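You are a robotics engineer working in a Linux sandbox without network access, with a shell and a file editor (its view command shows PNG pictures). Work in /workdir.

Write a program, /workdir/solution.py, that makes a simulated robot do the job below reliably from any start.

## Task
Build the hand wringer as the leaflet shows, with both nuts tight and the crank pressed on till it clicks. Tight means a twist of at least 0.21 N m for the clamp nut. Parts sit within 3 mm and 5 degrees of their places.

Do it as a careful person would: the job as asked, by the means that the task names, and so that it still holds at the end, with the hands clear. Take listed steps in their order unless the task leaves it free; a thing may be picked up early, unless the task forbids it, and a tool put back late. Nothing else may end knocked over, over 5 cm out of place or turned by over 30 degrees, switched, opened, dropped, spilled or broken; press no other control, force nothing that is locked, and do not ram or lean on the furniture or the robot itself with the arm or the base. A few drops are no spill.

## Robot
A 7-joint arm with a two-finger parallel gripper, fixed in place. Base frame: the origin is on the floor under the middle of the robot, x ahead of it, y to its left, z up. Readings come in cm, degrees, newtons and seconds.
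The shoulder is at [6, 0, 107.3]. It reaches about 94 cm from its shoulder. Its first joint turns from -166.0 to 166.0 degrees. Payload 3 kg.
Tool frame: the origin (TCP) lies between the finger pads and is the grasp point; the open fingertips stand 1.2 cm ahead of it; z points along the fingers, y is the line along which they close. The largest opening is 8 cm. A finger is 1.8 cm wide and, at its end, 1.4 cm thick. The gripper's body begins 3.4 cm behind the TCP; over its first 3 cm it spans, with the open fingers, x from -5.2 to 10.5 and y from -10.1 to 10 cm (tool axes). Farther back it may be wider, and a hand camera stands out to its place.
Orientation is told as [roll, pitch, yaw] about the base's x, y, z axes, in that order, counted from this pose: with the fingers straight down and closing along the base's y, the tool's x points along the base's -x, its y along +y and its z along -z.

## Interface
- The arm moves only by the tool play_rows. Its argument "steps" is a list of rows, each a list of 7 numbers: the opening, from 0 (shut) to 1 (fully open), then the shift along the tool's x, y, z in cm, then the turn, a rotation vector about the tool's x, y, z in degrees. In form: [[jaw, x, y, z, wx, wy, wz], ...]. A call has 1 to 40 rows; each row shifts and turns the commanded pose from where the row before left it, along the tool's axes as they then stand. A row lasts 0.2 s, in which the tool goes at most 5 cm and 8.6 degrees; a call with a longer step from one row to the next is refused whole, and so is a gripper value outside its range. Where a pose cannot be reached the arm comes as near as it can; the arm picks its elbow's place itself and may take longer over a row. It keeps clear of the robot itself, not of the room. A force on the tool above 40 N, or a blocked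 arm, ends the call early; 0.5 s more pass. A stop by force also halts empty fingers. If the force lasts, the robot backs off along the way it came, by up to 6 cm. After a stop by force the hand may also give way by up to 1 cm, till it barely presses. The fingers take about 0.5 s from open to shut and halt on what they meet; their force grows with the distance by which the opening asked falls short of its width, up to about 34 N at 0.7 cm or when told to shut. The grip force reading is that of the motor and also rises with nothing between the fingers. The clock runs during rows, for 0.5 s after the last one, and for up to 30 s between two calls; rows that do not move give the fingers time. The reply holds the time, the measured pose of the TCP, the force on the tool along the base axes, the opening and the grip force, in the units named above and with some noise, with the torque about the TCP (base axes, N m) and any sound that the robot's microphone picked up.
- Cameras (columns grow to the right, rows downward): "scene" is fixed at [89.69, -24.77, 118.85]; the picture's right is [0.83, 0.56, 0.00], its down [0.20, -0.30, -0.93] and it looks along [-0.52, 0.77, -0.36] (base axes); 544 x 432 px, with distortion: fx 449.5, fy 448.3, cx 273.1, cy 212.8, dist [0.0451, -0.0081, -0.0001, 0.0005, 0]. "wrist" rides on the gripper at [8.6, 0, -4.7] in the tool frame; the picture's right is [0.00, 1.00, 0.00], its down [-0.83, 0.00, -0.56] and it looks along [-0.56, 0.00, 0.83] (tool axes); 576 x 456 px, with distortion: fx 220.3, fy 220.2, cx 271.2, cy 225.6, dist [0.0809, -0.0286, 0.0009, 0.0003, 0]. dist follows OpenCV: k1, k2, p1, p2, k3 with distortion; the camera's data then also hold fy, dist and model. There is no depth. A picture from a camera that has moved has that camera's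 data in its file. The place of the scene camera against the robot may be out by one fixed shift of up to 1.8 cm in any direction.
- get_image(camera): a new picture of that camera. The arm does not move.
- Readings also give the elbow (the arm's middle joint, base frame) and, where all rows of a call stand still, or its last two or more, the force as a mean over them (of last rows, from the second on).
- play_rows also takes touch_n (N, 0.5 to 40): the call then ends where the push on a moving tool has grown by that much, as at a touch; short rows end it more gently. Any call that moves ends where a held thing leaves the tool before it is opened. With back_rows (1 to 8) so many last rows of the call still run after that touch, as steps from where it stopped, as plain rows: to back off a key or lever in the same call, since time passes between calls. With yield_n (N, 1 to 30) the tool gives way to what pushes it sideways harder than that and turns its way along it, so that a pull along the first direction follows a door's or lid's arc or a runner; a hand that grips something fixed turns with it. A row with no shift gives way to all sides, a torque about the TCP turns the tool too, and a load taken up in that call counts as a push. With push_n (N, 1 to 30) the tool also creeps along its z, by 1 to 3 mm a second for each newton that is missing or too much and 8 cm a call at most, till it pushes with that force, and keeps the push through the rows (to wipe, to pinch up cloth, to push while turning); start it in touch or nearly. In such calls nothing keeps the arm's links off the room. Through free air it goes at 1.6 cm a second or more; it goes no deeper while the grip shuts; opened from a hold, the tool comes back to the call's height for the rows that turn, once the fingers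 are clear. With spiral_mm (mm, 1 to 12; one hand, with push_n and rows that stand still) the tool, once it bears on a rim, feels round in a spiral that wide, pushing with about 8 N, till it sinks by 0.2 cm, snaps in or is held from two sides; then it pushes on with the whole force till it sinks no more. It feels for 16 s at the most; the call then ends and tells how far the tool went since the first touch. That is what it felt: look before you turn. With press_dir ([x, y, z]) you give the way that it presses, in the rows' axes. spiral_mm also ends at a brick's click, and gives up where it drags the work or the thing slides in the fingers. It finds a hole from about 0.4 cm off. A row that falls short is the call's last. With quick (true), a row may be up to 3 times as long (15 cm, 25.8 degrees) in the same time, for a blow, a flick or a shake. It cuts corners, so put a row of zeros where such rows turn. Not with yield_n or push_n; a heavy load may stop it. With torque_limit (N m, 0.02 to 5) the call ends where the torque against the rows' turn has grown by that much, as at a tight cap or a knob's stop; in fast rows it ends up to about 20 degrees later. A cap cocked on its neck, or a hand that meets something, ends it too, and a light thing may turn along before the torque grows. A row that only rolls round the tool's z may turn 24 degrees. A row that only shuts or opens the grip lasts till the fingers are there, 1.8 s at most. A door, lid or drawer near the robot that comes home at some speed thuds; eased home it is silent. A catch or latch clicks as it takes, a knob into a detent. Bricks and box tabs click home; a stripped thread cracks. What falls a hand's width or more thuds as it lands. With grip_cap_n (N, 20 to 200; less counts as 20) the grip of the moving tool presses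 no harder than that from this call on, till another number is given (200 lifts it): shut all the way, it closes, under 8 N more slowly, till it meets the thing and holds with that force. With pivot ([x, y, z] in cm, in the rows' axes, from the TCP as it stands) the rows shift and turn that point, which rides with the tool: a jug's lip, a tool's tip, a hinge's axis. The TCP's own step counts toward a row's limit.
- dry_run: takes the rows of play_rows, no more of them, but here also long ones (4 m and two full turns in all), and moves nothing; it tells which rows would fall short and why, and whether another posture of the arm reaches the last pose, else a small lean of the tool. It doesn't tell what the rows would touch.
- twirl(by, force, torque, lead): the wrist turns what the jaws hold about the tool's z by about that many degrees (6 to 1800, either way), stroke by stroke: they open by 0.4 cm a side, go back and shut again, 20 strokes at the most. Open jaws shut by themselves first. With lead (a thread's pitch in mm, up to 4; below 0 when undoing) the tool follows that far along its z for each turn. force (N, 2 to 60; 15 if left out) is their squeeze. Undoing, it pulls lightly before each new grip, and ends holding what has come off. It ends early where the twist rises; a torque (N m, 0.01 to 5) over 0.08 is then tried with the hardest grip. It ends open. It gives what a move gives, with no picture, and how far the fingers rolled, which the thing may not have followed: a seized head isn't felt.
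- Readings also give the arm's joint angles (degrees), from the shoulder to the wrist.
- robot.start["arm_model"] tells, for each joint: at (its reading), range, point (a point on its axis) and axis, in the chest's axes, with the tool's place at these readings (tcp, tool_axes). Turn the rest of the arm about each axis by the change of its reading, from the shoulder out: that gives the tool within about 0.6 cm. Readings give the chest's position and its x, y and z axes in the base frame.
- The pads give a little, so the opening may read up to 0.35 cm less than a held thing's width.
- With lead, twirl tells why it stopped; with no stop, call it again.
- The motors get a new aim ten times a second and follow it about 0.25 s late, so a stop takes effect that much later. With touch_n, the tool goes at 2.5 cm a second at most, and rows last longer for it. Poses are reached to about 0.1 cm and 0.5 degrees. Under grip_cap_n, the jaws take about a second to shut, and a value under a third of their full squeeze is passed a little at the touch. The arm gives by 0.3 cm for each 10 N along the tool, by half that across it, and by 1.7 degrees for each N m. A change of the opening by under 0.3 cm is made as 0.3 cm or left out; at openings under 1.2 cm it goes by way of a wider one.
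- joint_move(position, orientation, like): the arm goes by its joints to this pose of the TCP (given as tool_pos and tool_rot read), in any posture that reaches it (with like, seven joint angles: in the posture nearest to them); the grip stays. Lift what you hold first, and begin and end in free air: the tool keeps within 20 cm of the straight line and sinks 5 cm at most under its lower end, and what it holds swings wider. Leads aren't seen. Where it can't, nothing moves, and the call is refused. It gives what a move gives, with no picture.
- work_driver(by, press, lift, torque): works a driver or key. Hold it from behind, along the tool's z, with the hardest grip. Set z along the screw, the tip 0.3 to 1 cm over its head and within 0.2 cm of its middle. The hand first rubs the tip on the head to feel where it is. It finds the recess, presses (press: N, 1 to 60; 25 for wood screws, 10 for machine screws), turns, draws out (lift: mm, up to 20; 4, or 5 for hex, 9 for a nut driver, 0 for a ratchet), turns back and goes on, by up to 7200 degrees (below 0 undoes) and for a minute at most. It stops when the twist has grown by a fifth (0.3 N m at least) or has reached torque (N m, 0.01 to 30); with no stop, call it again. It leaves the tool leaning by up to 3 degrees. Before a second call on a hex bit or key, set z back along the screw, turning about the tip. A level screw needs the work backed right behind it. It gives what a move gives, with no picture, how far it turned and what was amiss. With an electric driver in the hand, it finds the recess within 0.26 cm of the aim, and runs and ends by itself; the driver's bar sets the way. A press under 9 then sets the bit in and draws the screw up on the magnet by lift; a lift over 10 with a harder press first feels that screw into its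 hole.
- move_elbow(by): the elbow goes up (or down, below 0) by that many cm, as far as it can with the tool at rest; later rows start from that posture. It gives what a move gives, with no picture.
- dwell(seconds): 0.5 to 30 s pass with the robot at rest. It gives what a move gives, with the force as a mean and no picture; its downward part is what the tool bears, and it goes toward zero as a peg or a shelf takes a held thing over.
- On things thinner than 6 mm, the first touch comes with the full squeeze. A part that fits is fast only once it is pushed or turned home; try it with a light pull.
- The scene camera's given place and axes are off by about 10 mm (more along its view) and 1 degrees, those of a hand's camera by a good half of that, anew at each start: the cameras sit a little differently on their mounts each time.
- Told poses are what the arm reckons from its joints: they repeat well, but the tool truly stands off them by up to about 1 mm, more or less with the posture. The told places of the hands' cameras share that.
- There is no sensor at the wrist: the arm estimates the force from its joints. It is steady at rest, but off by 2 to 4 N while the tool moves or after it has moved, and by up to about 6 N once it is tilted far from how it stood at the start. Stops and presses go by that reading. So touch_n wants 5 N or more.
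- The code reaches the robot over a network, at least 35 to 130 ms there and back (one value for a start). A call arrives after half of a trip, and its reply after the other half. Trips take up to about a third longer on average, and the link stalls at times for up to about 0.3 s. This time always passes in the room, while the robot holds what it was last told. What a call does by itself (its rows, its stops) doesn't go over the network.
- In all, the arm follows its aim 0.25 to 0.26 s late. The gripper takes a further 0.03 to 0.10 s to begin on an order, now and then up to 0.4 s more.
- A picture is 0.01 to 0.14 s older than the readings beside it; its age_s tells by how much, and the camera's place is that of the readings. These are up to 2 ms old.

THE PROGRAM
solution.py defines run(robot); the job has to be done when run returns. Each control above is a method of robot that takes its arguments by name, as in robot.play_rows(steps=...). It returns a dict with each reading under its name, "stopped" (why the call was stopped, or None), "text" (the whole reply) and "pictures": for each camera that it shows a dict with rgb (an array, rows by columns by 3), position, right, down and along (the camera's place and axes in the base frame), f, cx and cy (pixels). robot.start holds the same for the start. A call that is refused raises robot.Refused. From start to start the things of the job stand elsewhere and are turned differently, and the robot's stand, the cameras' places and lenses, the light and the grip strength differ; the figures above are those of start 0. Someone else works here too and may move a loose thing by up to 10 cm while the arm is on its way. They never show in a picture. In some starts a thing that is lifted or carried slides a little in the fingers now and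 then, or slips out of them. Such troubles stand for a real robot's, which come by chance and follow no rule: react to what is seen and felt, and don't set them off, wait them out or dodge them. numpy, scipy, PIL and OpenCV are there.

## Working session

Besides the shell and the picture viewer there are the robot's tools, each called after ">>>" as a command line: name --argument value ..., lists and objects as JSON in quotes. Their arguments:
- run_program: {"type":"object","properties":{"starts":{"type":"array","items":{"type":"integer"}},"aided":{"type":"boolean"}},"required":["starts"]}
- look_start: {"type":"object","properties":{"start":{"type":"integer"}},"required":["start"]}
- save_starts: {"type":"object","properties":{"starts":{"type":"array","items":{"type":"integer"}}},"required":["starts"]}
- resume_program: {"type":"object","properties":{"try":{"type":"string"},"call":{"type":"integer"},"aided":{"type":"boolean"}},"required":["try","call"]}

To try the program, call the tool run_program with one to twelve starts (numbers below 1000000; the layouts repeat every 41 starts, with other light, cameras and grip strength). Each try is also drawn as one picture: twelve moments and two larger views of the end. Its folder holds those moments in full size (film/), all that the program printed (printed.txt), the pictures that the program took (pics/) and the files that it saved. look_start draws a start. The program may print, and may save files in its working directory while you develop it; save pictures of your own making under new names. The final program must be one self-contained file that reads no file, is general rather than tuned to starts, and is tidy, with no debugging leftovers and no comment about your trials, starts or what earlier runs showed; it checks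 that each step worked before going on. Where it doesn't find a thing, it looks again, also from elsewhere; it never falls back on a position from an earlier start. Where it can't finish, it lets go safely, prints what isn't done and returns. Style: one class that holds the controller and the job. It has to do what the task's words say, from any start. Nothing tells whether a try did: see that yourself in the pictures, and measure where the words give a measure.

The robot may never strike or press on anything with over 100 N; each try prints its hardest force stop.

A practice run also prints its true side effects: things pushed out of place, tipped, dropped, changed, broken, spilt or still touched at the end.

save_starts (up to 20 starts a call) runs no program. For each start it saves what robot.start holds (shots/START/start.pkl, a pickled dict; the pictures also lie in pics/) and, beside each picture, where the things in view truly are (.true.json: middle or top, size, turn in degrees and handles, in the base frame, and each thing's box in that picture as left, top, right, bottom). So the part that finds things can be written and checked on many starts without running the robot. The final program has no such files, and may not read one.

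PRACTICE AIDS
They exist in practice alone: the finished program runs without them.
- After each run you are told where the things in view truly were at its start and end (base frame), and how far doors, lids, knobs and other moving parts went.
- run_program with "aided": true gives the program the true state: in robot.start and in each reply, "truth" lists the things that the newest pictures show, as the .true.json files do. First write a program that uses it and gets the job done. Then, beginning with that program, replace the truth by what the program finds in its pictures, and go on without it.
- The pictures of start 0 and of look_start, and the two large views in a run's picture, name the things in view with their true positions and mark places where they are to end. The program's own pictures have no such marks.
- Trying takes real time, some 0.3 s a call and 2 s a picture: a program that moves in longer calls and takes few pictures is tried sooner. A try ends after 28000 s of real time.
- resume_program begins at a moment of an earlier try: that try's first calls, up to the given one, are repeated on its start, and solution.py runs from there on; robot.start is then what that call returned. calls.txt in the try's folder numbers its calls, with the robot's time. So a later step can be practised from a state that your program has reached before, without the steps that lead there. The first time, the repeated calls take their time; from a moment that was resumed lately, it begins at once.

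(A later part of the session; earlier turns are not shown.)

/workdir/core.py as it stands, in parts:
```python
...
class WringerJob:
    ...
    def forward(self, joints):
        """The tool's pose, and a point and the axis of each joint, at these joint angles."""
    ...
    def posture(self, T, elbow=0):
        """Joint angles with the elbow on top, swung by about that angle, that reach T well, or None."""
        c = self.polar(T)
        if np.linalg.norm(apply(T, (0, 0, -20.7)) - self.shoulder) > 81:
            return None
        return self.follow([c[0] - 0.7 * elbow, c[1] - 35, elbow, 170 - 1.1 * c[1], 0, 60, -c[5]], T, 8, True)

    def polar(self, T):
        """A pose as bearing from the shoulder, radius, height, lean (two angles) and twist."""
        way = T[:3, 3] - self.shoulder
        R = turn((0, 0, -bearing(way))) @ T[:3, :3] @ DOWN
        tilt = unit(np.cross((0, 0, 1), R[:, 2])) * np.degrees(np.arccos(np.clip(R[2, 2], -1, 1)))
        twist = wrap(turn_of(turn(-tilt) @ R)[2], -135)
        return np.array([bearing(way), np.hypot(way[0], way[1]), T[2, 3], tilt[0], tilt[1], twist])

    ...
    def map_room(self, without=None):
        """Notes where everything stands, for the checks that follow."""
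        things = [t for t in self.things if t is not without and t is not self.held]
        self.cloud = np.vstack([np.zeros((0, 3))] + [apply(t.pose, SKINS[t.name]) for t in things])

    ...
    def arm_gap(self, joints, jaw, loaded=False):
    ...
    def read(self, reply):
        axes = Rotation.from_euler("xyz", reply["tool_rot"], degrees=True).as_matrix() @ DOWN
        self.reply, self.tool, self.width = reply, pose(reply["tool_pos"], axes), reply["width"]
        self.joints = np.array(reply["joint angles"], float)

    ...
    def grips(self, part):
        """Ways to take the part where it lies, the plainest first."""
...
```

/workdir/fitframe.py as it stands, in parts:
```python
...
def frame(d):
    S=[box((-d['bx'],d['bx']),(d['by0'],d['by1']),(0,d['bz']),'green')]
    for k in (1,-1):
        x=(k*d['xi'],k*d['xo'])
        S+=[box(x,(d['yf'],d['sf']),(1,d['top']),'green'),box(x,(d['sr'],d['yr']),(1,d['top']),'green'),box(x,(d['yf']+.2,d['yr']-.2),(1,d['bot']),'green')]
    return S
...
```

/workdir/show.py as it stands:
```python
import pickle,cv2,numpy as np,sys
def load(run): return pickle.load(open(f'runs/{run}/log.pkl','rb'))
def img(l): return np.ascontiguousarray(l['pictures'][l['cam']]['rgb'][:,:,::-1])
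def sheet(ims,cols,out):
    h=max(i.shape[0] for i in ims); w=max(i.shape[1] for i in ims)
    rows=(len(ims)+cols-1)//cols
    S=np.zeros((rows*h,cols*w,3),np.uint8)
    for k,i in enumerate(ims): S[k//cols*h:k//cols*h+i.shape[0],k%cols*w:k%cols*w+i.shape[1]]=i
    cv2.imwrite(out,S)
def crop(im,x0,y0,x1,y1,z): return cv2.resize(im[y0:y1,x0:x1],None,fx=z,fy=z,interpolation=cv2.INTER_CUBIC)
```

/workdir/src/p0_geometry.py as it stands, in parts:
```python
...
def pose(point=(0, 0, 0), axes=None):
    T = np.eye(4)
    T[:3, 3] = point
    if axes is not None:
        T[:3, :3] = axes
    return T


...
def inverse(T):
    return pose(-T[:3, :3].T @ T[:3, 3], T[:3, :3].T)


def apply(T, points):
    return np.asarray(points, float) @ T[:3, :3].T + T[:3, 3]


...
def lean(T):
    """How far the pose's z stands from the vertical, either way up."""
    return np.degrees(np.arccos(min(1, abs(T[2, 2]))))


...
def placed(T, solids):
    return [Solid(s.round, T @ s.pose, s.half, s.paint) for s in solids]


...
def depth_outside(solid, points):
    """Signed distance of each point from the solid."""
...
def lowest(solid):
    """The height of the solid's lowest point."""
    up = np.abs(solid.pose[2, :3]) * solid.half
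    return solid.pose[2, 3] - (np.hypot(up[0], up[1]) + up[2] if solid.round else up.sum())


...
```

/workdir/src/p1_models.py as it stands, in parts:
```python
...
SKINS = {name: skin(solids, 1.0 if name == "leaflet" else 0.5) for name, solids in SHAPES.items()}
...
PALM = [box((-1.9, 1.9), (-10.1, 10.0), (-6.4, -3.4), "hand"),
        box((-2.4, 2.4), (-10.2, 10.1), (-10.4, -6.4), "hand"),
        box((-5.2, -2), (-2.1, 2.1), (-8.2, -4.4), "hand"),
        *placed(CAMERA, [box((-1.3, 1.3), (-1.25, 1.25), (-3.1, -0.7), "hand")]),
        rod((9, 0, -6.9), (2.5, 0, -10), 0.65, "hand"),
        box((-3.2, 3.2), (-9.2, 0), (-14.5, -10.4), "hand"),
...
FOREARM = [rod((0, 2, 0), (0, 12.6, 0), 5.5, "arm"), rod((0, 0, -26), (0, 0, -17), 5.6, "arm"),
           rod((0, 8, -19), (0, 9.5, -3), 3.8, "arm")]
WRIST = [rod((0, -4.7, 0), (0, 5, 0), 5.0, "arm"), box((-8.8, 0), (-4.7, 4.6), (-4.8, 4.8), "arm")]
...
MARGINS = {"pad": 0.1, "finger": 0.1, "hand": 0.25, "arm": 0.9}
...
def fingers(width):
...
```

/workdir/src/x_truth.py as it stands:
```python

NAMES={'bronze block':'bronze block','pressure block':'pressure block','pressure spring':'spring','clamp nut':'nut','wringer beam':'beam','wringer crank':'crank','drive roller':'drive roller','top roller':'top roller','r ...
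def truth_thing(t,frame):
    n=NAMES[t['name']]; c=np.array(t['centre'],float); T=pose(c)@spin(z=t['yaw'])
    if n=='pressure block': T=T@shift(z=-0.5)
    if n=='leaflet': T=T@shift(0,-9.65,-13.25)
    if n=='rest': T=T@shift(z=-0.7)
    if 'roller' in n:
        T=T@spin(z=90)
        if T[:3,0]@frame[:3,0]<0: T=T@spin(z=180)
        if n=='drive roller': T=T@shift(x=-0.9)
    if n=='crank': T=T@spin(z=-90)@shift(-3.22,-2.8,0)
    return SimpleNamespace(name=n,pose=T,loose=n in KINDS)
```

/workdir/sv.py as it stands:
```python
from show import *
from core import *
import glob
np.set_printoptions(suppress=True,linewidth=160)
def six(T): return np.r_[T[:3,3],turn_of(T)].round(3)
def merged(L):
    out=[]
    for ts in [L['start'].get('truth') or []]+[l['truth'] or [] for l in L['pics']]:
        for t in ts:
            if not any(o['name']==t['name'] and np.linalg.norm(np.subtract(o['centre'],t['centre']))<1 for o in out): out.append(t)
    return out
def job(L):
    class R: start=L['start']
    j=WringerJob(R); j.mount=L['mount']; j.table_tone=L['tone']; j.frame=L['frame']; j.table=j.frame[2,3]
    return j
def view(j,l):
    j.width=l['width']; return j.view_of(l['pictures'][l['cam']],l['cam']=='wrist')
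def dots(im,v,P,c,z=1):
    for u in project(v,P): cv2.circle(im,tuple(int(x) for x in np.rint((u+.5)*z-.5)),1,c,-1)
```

```bash
cd /workdir && cat > plandbg.py <<'EOF'
from sv import *
exec(open('src/x_truth.py').read())
def worst(j,solids):
    b=(9,)
    for i,s in enumerate(solids):
        g=lowest(s)-j.table-MARGINS.get(s.paint,0)
        if g<b[0]: b=(round(float(g),2),i,'table')
        for t in j.things:
            g=depth_outside(s,apply(t.pose,SKINS[t.name])).min()-MARGINS.get(s.paint,0)
            if g<b[0]: b=(round(float(g),2),i,t.name)
    return b
def links(j,q):
    tool,points,axes=j.forward(q); S=[]
    for axis,link in ((axes[4],FOREARM),(axes[6],WRIST)): S+=placed(pose(points[5],np.c_[np.cross(axes[5],axis),axes[5],axis]),link)
    return S
for a in sys.argv[1:]:
    st,name,k=a.split(':'); 
    L=load(glob.glob('runs/0[01]*_start%s'%st)[0][5:] if not glob.glob('runs/009_start'+st) else '009_start'+st); j=job(L); j.frame[2,3]=74; j.table=74
    j.things=[SimpleNamespace(name='frame',pose=j.frame,loose=False)]+[truth_thing(t,j.frame) for t in merged(L)]
    part=[t for t in j.things if t.name.startswith(name) and t.loose][int(k)]
    print(a,six(inverse(j.frame)@part.pose).round(),'r %.1f'%j.polar(part.pose)[1],'leaflet',six(inverse(j.frame)@[t for t in j.things if t.name=='leaflet'][0].pose).round()[[0,1,5]],'shoulder',apply(inverse(j.frame),j.shoulder).round())
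    R=[]; j.map_room(); seen=set()
    for g in j.grips(part):
        key=g.tool.round(1).tobytes()
        if key in seen: continue
        seen.add(key)
        for e in (0,30,-30,60,-60):
            q=j.posture(g.tool,e)
            if q is not None: R.append((j.arm_gap(q,g.width+.7),g,q))
    print('  ik ok',len(R))
    for h,g,q in sorted(R,key=lambda x:-x[0])[:3]:
        print('   w %.1f lean %.0f twist %.0f'%(g.width,lean(g.tool),j.polar(g.tool)[5]),q.round(),worst(j,placed(g.tool,PALM+fingers(g.width+.7))),worst(j,links(j,q)))
EOF
python3 plandbg.py 14:crank:0 4:crank:0 11:crank:0 0:pres:0 4:nut:1 39:bron:1 6:bron:0 2>&1
```

```text
14:crank:0 [-22.   7.   1.   0.   0. -19.] r 83.8 leaflet [-7. 19. -8.] shoulder [ 19. -66.  33.]
  ik ok 52
   w 0.5 lean 49 twist 134 [ 92.  78. -30.  56. -32.  27. -89.] (-1.18, 0, 'frame') (-0.97, 3, 'frame')
   w 0.5 lean 35 twist 134 [  90.   80.  -30.   51.   -2.   34. -115.] (-1.18, 0, 'frame') (-0.99, 3, 'frame')
   w 0.5 lean 49 twist 134 [ 62.  79.  30.  52. -98.  50. -77.] (-1.18, 0, 'frame') (-1.05, 3, 'frame')
4:crank:0 [-22.   8.   1.   0.   0. -32.] r 85.2 leaflet [-8. 19. -4.] shoulder [ 15. -69.  33.]
  ik ok 16
   w 2.0 lean 49 twist 37 [  34.   78.  -30.   55.  102.   42. -100.] (-3.17, 3, 'table') (-3.04, 3, 'frame')
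   w 2.0 lean 49 twist 37 [  19.   74.    0.   56.   74.   30. -100.] (-3.17, 3, 'table') (-3.06, 3, 'frame')
   w 2.0 lean 42 twist 37 [ 19.  74.   0.  55.  59.  29. -86.] (-1.89, 3, 'table') (-3.22, 3, 'frame')
11:crank:0 [-29.   4.   1.   0.   0. -18.] r 86.1 leaflet [-10.  19. -17.] shoulder [ 35. -54.  33.]
  ik ok 18
   w 2.0 lean 42 twist 29 [ 24.  77.  30.  63.   6.  12. -54.] (-4.17, 8, 'frame') (-4.1, 4, 'frame')
   w 2.0 lean 49 twist 29 [ 26.  76.  30.  62.  37.   9. -83.] (-4.16, 8, 'frame') (-4.33, 4, 'frame')
   w 2.0 lean 49 twist 29 [ 72.  89. -60.  60. 130.  49. -90.] (-4.16, 8, 'frame') (-4.49, 4, 'frame')
0:pres:0 [-16.  10.   1.   0.   0. -40.] r 79.5 leaflet [-2. 19. 10.] shoulder [  9. -66.  33.]
  ik ok 106
   w 1.9 lean 49 twist 121 [ 89.  71. -30.  70. -36.  34. -75.] (-1.51, 0, 'frame') (0.94, 3, 'frame')
   w 1.9 lean 49 twist 121 [  37.   85.   60.   68. -123.   77.  -68.] (-1.51, 0, 'frame') (1.22, 3, 'frame')
   w 1.9 lean 49 twist 121 [ 52.  71.  30.  66. -96.  61. -63.] (-1.51, 0, 'frame') (1.32, 3, 'frame')
4:nut:1 [-5. 13.  1.  0.  0. 11.] r 84.2 leaflet [-8. 19. -4.] shoulder [ 15. -69.  33.]
  ik ok 225
   w 3.0 lean 28 twist 162 [ -15.   89.   60.   54.  -94.   47. -127.] (-0.22, 5, 'frame') (1.22, 0, 'frame')
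   w 3.0 lean 28 twist 162 [  -3.   77.   30.   56.  -62.   34. -130.] (-0.22, 5, 'frame') (0.77, 0, 'frame')
   w 3.0 lean 21 twist 208 [ -12.   91.   60.   44.  -62.   49. -196.] (0.1, 0, 'frame') (-0.5, 3, 'frame')
39:bron:1 [  24.    6.    1.    0.   -0. -171.] r 78.3 leaflet [-7. 17. -1.] shoulder [-19. -60.  33.]
  ik ok 118
   w 1.9 lean 28 twist 42 [ 13.  85.  60.  74. -63.  37. -25.] (0.25, 13, 'bronze block') (-0.29, 0, 'frame')
   w 1.9 lean 35 twist 42 [ 55.  60.   0.  77.  58.  28. -93.] (-0.45, 3, 'table') (0.27, 0, 'frame')
   w 1.9 lean 35 twist 42 [ 11.  87.  60.  77. -61.  29. -28.] (-0.45, 3, 'table') (0.97, 0, 'frame')
6:bron:0 [  6. -25.   1.   0.  -0.  95.] r 25.3 leaflet [ 6. 19. 13.] shoulder [  4. -51.  33.]
  ik ok 124
   w 1.9 lean 7 twist 99 [  -6.   17.   30.  165. -101.   15.  -16.] (0.25, 13, 'bronze block') (9,)
   w 1.9 lean 7 twist -80 [ 87.  17. -30. 165.  93.  15.   5.] (0.25, 13, 'bronze block') (9,)
   w 1.9 lean 7 twist 100 [  87.   17.  -30.  165.   93.   15. -175.] (0.25, 9, 'bronze block') (9,)
```

```bash
cd /workdir; ls; wc -l src/*.py; cat mk.sh
```

```text
__pycache__
armfit.py
base.py
core.py
crankchk.py
ex1.py
fitframe.py
fitparts.py
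fitparts2.py
fitparts3.py
frame3.pkl
iktest.py
leaf.py
mk.sh
pics
plandbg.py
plantest.py
runs
shots
show.py
solution.py
src
src_old1
start0
stats.py
sv.py
vis.py
   20 src/dev.py
   21 src/e_1.py
   24 src/e_2.py
   50 src/e_3.py
    7 src/e_4.py
   30 src/e_5.py
   22 src/e_6.py
    8 src/e_survey.py
  186 src/p0_geometry.py
  108 src/p1_models.py
  144 src/p2_pictures.py
  205 src/p3_arm.py
  146 src/p4_seeing.py
  138 src/p5_grasps.py
   17 src/x_lib.py
   13 src/x_truth.py
 1139 total
#!/bin/bash
cd /workdir/src; cat p*.py dev.py "$@" > ../solution.py; cat p*.py > ../core.py; python3 -m py_compile ../solution.py
```

```bash
cd /workdir; cat src/p0_geometry.py src/p1_models.py
```

```text
"""Builds the hand wringer of the leaflet. Lengths are in cm, angles in degrees."""
from collections import namedtuple
from functools import lru_cache
from itertools import product
from types import SimpleNamespace

import cv2
import numpy as np
from scipy.spatial import cKDTree
from scipy.spatial.transform import Rotation


# ---------------------------------------------------------------- poses and solids

def pose(point=(0, 0, 0), axes=None):
    T = np.eye(4)
    T[:3, 3] = point
    if axes is not None:
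        T[:3, :3] = axes
    return T


def turn(vector):
    return cv2.Rodrigues(np.radians(np.asarray(vector, float)))[0]


def turn_of(axes):
    return np.degrees(cv2.Rodrigues(axes[:3, :3])[0][:, 0])


def shift(x=0, y=0, z=0):
    return pose((x, y, z))


def spin(x=0, y=0, z=0):
    return pose(axes=turn((x, y, z)))


def nudge(six):
    return pose(six[:3], turn(six[3:]))


def inverse(T):
    return pose(-T[:3, :3].T @ T[:3, 3], T[:3, :3].T)


def apply(T, points):
    return np.asarray(points, float) @ T[:3, :3].T + T[:3, 3]


def apart(A, B):
    """Distance and angle between two poses."""
    return np.linalg.norm(A[:3, 3] - B[:3, 3]), np.linalg.norm(turn_of(inverse(A) @ B))


def blend(A, B, share):
    axes = A[:3, :3] @ turn(share * turn_of(inverse(A) @ B))
    return pose(A[:3, 3] + share * (B[:3, 3] - A[:3, 3]), axes)


def straight(A, B):
    """Poses close together on the straight way from A to B."""
    distance, angle = apart(A, B)
    return [blend(A, B, share) for share in np.linspace(0, 1, 2 + int(max(distance / 1.5, angle / 6)))]


def lean(T):
    """How far the pose's z stands from the vertical, either way up."""
    return np.degrees(np.arccos(min(1, abs(T[2, 2]))))


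def unit(v):
    return v / (np.linalg.norm(v, axis=-1, keepdims=True) + 1e-12)


def bearing(v):
    return np.degrees(np.arctan2(v[1], v[0]))


def wrap(angle, low=-180):
    return (angle - low) % 360 + low


Solid = namedtuple("Solid", "round pose half paint")


def box(x, y, z, paint):
    spans = np.array([x, y, z], float)
    return Solid(False, pose(spans.mean(1)), np.abs(spans[:, 1] - spans[:, 0]) / 2, paint)


def rod(a, b, radius, paint):
    a, b = np.array(a, float), np.array(b, float)
    z = unit(b - a)
    x = unit(np.cross((0, 1, 0) if abs(z[1]) < 0.9 else (1, 0, 0), z))
    half = np.array([radius, radius, np.linalg.norm(b - a) / 2])
    return Solid(True, pose((a + b) / 2, np.c_[x, np.cross(z, x), z]), half, paint)


def placed(T, solids):
    return [Solid(s.round, T @ s.pose, s.half, s.paint) for s in solids]


def skin(solids, gap):
    """Points about `gap` apart on the surfaces of the solids."""
    clouds = []
    for s in solids:
        ticks = [np.linspace(-h, h, int(np.ceil(2 * h / gap)) + 1) for h in s.half]
        if s.round:
            a = np.linspace(0, 2 * np.pi, max(8, int(6.3 * s.half[0] / gap)), endpoint=False)
            rings = [(s.half[0], z) for z in ticks[2]]
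            rings += [(s.half[0] / 2, z) for z in ticks[2][[0, -1]]]
            points = np.vstack([np.c_[r * np.cos(a), r * np.sin(a), z + 0 * a] for r, z in rings])
        else:
            points = np.stack(np.meshgrid(*ticks), -1).reshape(-1, 3)
            points = points[(np.abs(points) > s.half - 1e-6).any(1)]
        clouds.append(apply(s.pose, points))
    return np.vstack(clouds)


def depth_outside(solid, points):
    """Signed distance of each point from the solid."""
    p = np.abs((points - solid.pose[:3, 3]) @ solid.pose[:3, :3])
    if solid.round:
        d = np.c_[np.hypot(p[:, 0], p[:, 1]), p[:, 2]] - solid.half[1:]
    else:
        d = p - solid.half
    return np.linalg.norm(np.maximum(d, 0), axis=1) + np.minimum(d.max(1), 0)


def lowest(solid):
    """The height of the solid's lowest point."""
    up = np.abs(solid.pose[2, :3]) * solid.half
    return solid.pose[2, 3] - (np.hypot(up[0], up[1]) + up[2] if solid.round else up.sum())


def cast(solids, eye, rays):
    """For each ray the index of the first solid that it meets (-1: none), and the distance."""
    reach, first = np.full(len(rays), np.inf), np.full(len(rays), -1)
    for i, s in enumerate(solids):
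        p = (eye - s.pose[:3, 3]) @ s.pose[:3, :3]
        d = rays @ s.pose[:3, :3]
        d[np.abs(d) < 1e-9] = 1e-9
        a, b = (-s.half - p) / d, (s.half - p) / d
        enter, leave = np.minimum(a, b).max(1), np.maximum(a, b).min(1)
        if s.round:
            aa, bb = (d[:, :2] ** 2).sum(1), d[:, :2] @ p[:2]
            root = np.sqrt(np.maximum(bb * bb - aa * (p[:2] @ p[:2] - s.half[0] ** 2), 0))
            enter, leave = np.maximum(enter, (-bb - root) / aa), np.minimum(leave, (root - bb) / aa)
        hit = (enter < leave) & (enter > 0) & (enter < reach)
        reach[hit], first[hit] = enter[hit], i
    return first, reach


def outline(solid, eye, gap):
    """Points and tangents of the outline that the solid shows to the eye."""
    e, h = (eye - solid.pose[:3, 3]) @ solid.pose[:3, :3], solid.half
    points, tangents, lines = [np.zeros((0, 3))], [np.zeros((0, 3))], []
    if solid.round:
        r, away = h[0], np.hypot(e[0], e[1])
        if away > r:
            for a in np.arctan2(e[1], e[0]) + np.array([1, -1]) * np.arccos(r / away):
                lines.append((np.array([r * np.cos(a), r * np.sin(a), 0]), 2))
        a = np.linspace(0, 2 * np.pi, max(8, int(6.3 * r / gap)), endpoint=False)
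        c, s = np.cos(a), np.sin(a)
        for end in (1, -1):
            rim = (c * e[0] + s * e[1] > r) != (end * e[2] > h[2])
            points.append(np.c_[r * c, r * s, end * h[2] + 0 * a][rim])
            tangents.append(np.c_[-s, c, 0 * a][rim])
    else:
        bevel = 0 if solid.paint == "pad" else min(0.08, h.min())
        for k, u, v in product(range(3), (1, -1), (1, -1)):
            i, j = (k + 1) % 3, (k + 2) % 3
            if (u * e[i] > h[i]) != (v * e[j] > h[j]):
                middle, out = np.zeros(3), np.zeros(3)
                middle[[i, j]] = u * (h[i] - bevel), v * (h[j] - bevel)
                out[[i, j]] = middle[j] - e[j], e[i] - middle[i]
                lines.append((middle + bevel * unit(out) * np.sign(out[i] * u + out[j] * v), k))
    for middle, k in lines:
        n = max(1, int(2 * h[k] / gap))
        along = np.eye(3)[k]
        points.append(middle + np.outer((np.arange(n) * 2 + 1) / n - 1, along * h[k]))
        tangents.append(np.tile(along, (n, 1)))
    return apply(solid.pose, np.vstack(points)), np.vstack(tangents) @ solid.pose[:3, :3].T



# ---------------------------------------------------------------- the kit and the robot
# The frame's axes: x along the rollers toward the crank, y toward the studs, z up from the table.

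TABLE = 74.0
CHEEK, POST_TOP, SLOT_FOOT = 11.0, 17.2, 5.35
STUD_Y, STUD_TOP = 2.1, 19.8
DRIVE_Z, STUB_END = 8.37, 14.0
SIDES = (1, -1)


def block(height, paint):
    z = (-height / 2, height / 2)
    flanges = [box((0.6 * k, 0.95 * k), (-1.5, 1.5), z, paint) for k in SIDES]
    return flanges + [box((-0.7, 0.7), (-0.75, 0.75), z, paint)]


def roller(paint):
    steps = ((9.8, 1.9, paint), (10.3, 1.0, "steel"), (12.2, 0.75, "steel"))
    return [rod((-x, 0, 0), (x, 0, 0), r, p) for x, r, p in steps]


def cheek(side):
    return placed(shift(x=side * CHEEK), [
        box((-0.49, 0.49), (-3.39, -0.87), (1, POST_TOP), "green"),
        box((-0.49, 0.49), (0.87, 3.39), (1, POST_TOP), "green"),
        box((-0.49, 0.49), (-3.2, 3.2), (1, SLOT_FOOT), "green"),
        rod((0, STUD_Y, POST_TOP), (0, STUD_Y, STUD_TOP), 0.3, "steel")])


SHAPES = {
    "frame": [box((-13, 13), (-5.5, 5.5), (0, 1), "green"), *cheek(1), *cheek(-1),
              *placed(shift(z=3) @ spin(x=28), [box((-10.5, 10.5), (-3.7, 3.7), (-0.1, 0.1), "steel")])],
    "leaflet": [*placed(spin(x=54), [box((-21, 21), (0, 32.8), (-0.2, 0), "paper")]),
                box((-20, 20), (12, 19), (0, 15), "stand")],
    "rest": [box((-8.3, 8.3), (-0.7, 0.7), (0, 0.8), "rest"),
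             *[box((6.6 * k, 8.3 * k), (-5.8, 5.8), (0, 1.4), "rest") for k in SIDES]],
    "bronze block": block(2.2, "bronze"),
    "drive roller": roller("cream") + [rod((12, 0, 0), (STUB_END, 0, 0), 0.58, "steel")],
    "top roller": roller("blue"),
    "pressure block": block(1.8, "red") + [rod((0, 0, 0), (0, 0, 1.9), 0.45, "red")],
    "spring": [rod((0, 0, -1.2), (0, 0, 1.2), 0.75, "wire")],
    "beam": [box((-12.5, 12.5), (-2.3, 2.3), (-0.6, 0.6), "wood")],
    "nut": [rod((0, 0, -0.8), (0, 0, 0.8), 1.48, "black")],
    "crank": [rod((0, 0, 0), (2.2, 0, 0), 1.02, "green"),
              box((1.68, 2.18), (0, 6.35), (-0.75, 0.75), "green"),
              rod((2.4, 5.6, 0), (6.45, 5.6, 0), 1.02, "red")],
}
SKINS = {name: skin(solids, 1.0 if name == "leaflet" else 0.5) for name, solids in SHAPES.items()}

# A pinch: a point of the part, the part's axis along which the jaws shut, the width there, and how far
# the TCP stays behind that point. A kind of part: how many there are, its pinches, the turns that leave
# it looking the same, where it belongs, and how far the hand may lean when it puts it there.
Pinch = namedtuple("Pinch", "point axis width back")
Kind = namedtuple("Kind", "count pinches twins seat lean")

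SAME, HALF_TURN = [np.eye(4)], [np.eye(4), spin(z=180)]
ROUND = [flip @ spin(z=angle) for flip in (np.eye(4), spin(x=180)) for angle in range(0, 360, 15)]
MIDDLE, ROLLER_GRIPS = (0, 0, 0), (-1.8, 1.8, -3.2, 3.2, -4.6, 4.6)
KINDS = {
    "bronze block": Kind(2, [Pinch(MIDDLE, 0, 1.9, 0.85), Pinch(MIDDLE, 1, 3.0, 0.6), Pinch(MIDDLE, 2, 2.2, 0.6)],
                         HALF_TURN + [spin(x=180), spin(y=180)], (CHEEK, 0, 6.5), 52),
    "drive roller": Kind(1, [Pinch((x, 0, 0), 1, 3.8, 0) for x in ROLLER_GRIPS], SAME, (0, 0, DRIVE_Z), 22),
    "top roller": Kind(1, [Pinch((x, 0, 0), 1, 3.8, 0) for x in ROLLER_GRIPS], HALF_TURN, (0, 0, 12.12), 22),
    "pressure block": Kind(2, [Pinch(MIDDLE, 0, 1.9, 0.8), Pinch(MIDDLE, 1, 3.0, 0.6)],
                           HALF_TURN, (CHEEK, 0, 13.8), 52),
    "spring": Kind(2, [Pinch(MIDDLE, 0, 1.5, 0.8)], ROUND, (CHEEK, 0, 15.9), 52),
    "beam": Kind(1, [Pinch((x, 0, 0), 1, 4.6, 0.7) for x in (0, -3, 3, -6, 6)],
                 SAME + [spin(y=180)], (0, 1.02, 17.9), 22),
    "nut": Kind(2, [Pinch(MIDDLE, 0, 3.0, 0.7), Pinch(MIDDLE, 2, 1.6, 0.6)], ROUND, (CHEEK, STUD_Y, 19.3), 3),
    "crank": Kind(1, [Pinch((4.7, 5.6, 0), 1, 2.04, 0), Pinch((1.93, 2.9, 0), 0, 0.5, 0.3)], SAME, (12.25, 0, DRIVE_Z), 60),
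}

STEPS = [(name, side) for name, kind in KINDS.items() for side in SIDES[:kind.count]]

DOWN = np.diag([-1.0, 1.0, -1.0])
CAMERA = pose((8.59, 0, -4.7), turn((0, -34.18, 0)) @ turn((0, 0, 90)))
PALM = [box((-1.9, 1.9), (-10.1, 10.0), (-6.4, -3.4), "hand"),
        box((-2.4, 2.4), (-10.2, 10.1), (-10.4, -6.4), "hand"),
        box((-5.2, -2), (-2.1, 2.1), (-8.2, -4.4), "hand"),
        *placed(CAMERA, [box((-1.3, 1.3), (-1.25, 1.25), (-3.1, -0.7), "hand")]),
        rod((9, 0, -6.9), (2.5, 0, -10), 0.65, "hand"),
        box((-3.2, 3.2), (-9.2, 0), (-14.5, -10.4), "hand"),
        box((-1.2, 1.2), (0, 10.8), (-12.5, -8), "hand"),
        rod((0, 0, -8), (0, 0, -10), 3.3, "hand"),
        rod((0, 0, -10), (0, 0, -26), 4.5, "hand")]
FOREARM = [rod((0, 2, 0), (0, 12.6, 0), 5.5, "arm"), rod((0, 0, -26), (0, 0, -17), 5.6, "arm"),
           rod((0, 8, -19), (0, 9.5, -3), 3.8, "arm")]
WRIST = [rod((0, -4.7, 0), (0, 5, 0), 5.0, "arm"), box((-8.8, 0), (-4.7, 4.6), (-4.8, 4.8), "arm")]
HOVER, INWARD = (0, 0, 6), (0, 0.35, 0.7)
MARGINS = {"pad": 0.1, "finger": 0.1, "hand": 0.25, "arm": 0.9}


@lru_cache
def fingers(width):
    solids = []
    for k in SIDES:
        solids += placed(shift(y=k * width / 2), [
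            box((-0.88, 0.88), (0, 0.85 * k), (-0.45, 1.15), "pad"),
            box((-0.88, 0.88), (0.85 * k, 1.42 * k), (-0.45, 1.15), "finger"),
            *placed(shift(0, 1.42 * k, -0.45) @ spin(x=26 * k), [box((-1, 1), (-0.9 * k, 0), (-2.7, 0), "finger")]),
            box((-1.05, 1.05), (1.2 * k, 2.65 * k), (-3.4, -2.8), "finger")])
    return solids


def shape_of(thing):
    return placed(thing.pose, SHAPES[thing.name])
```

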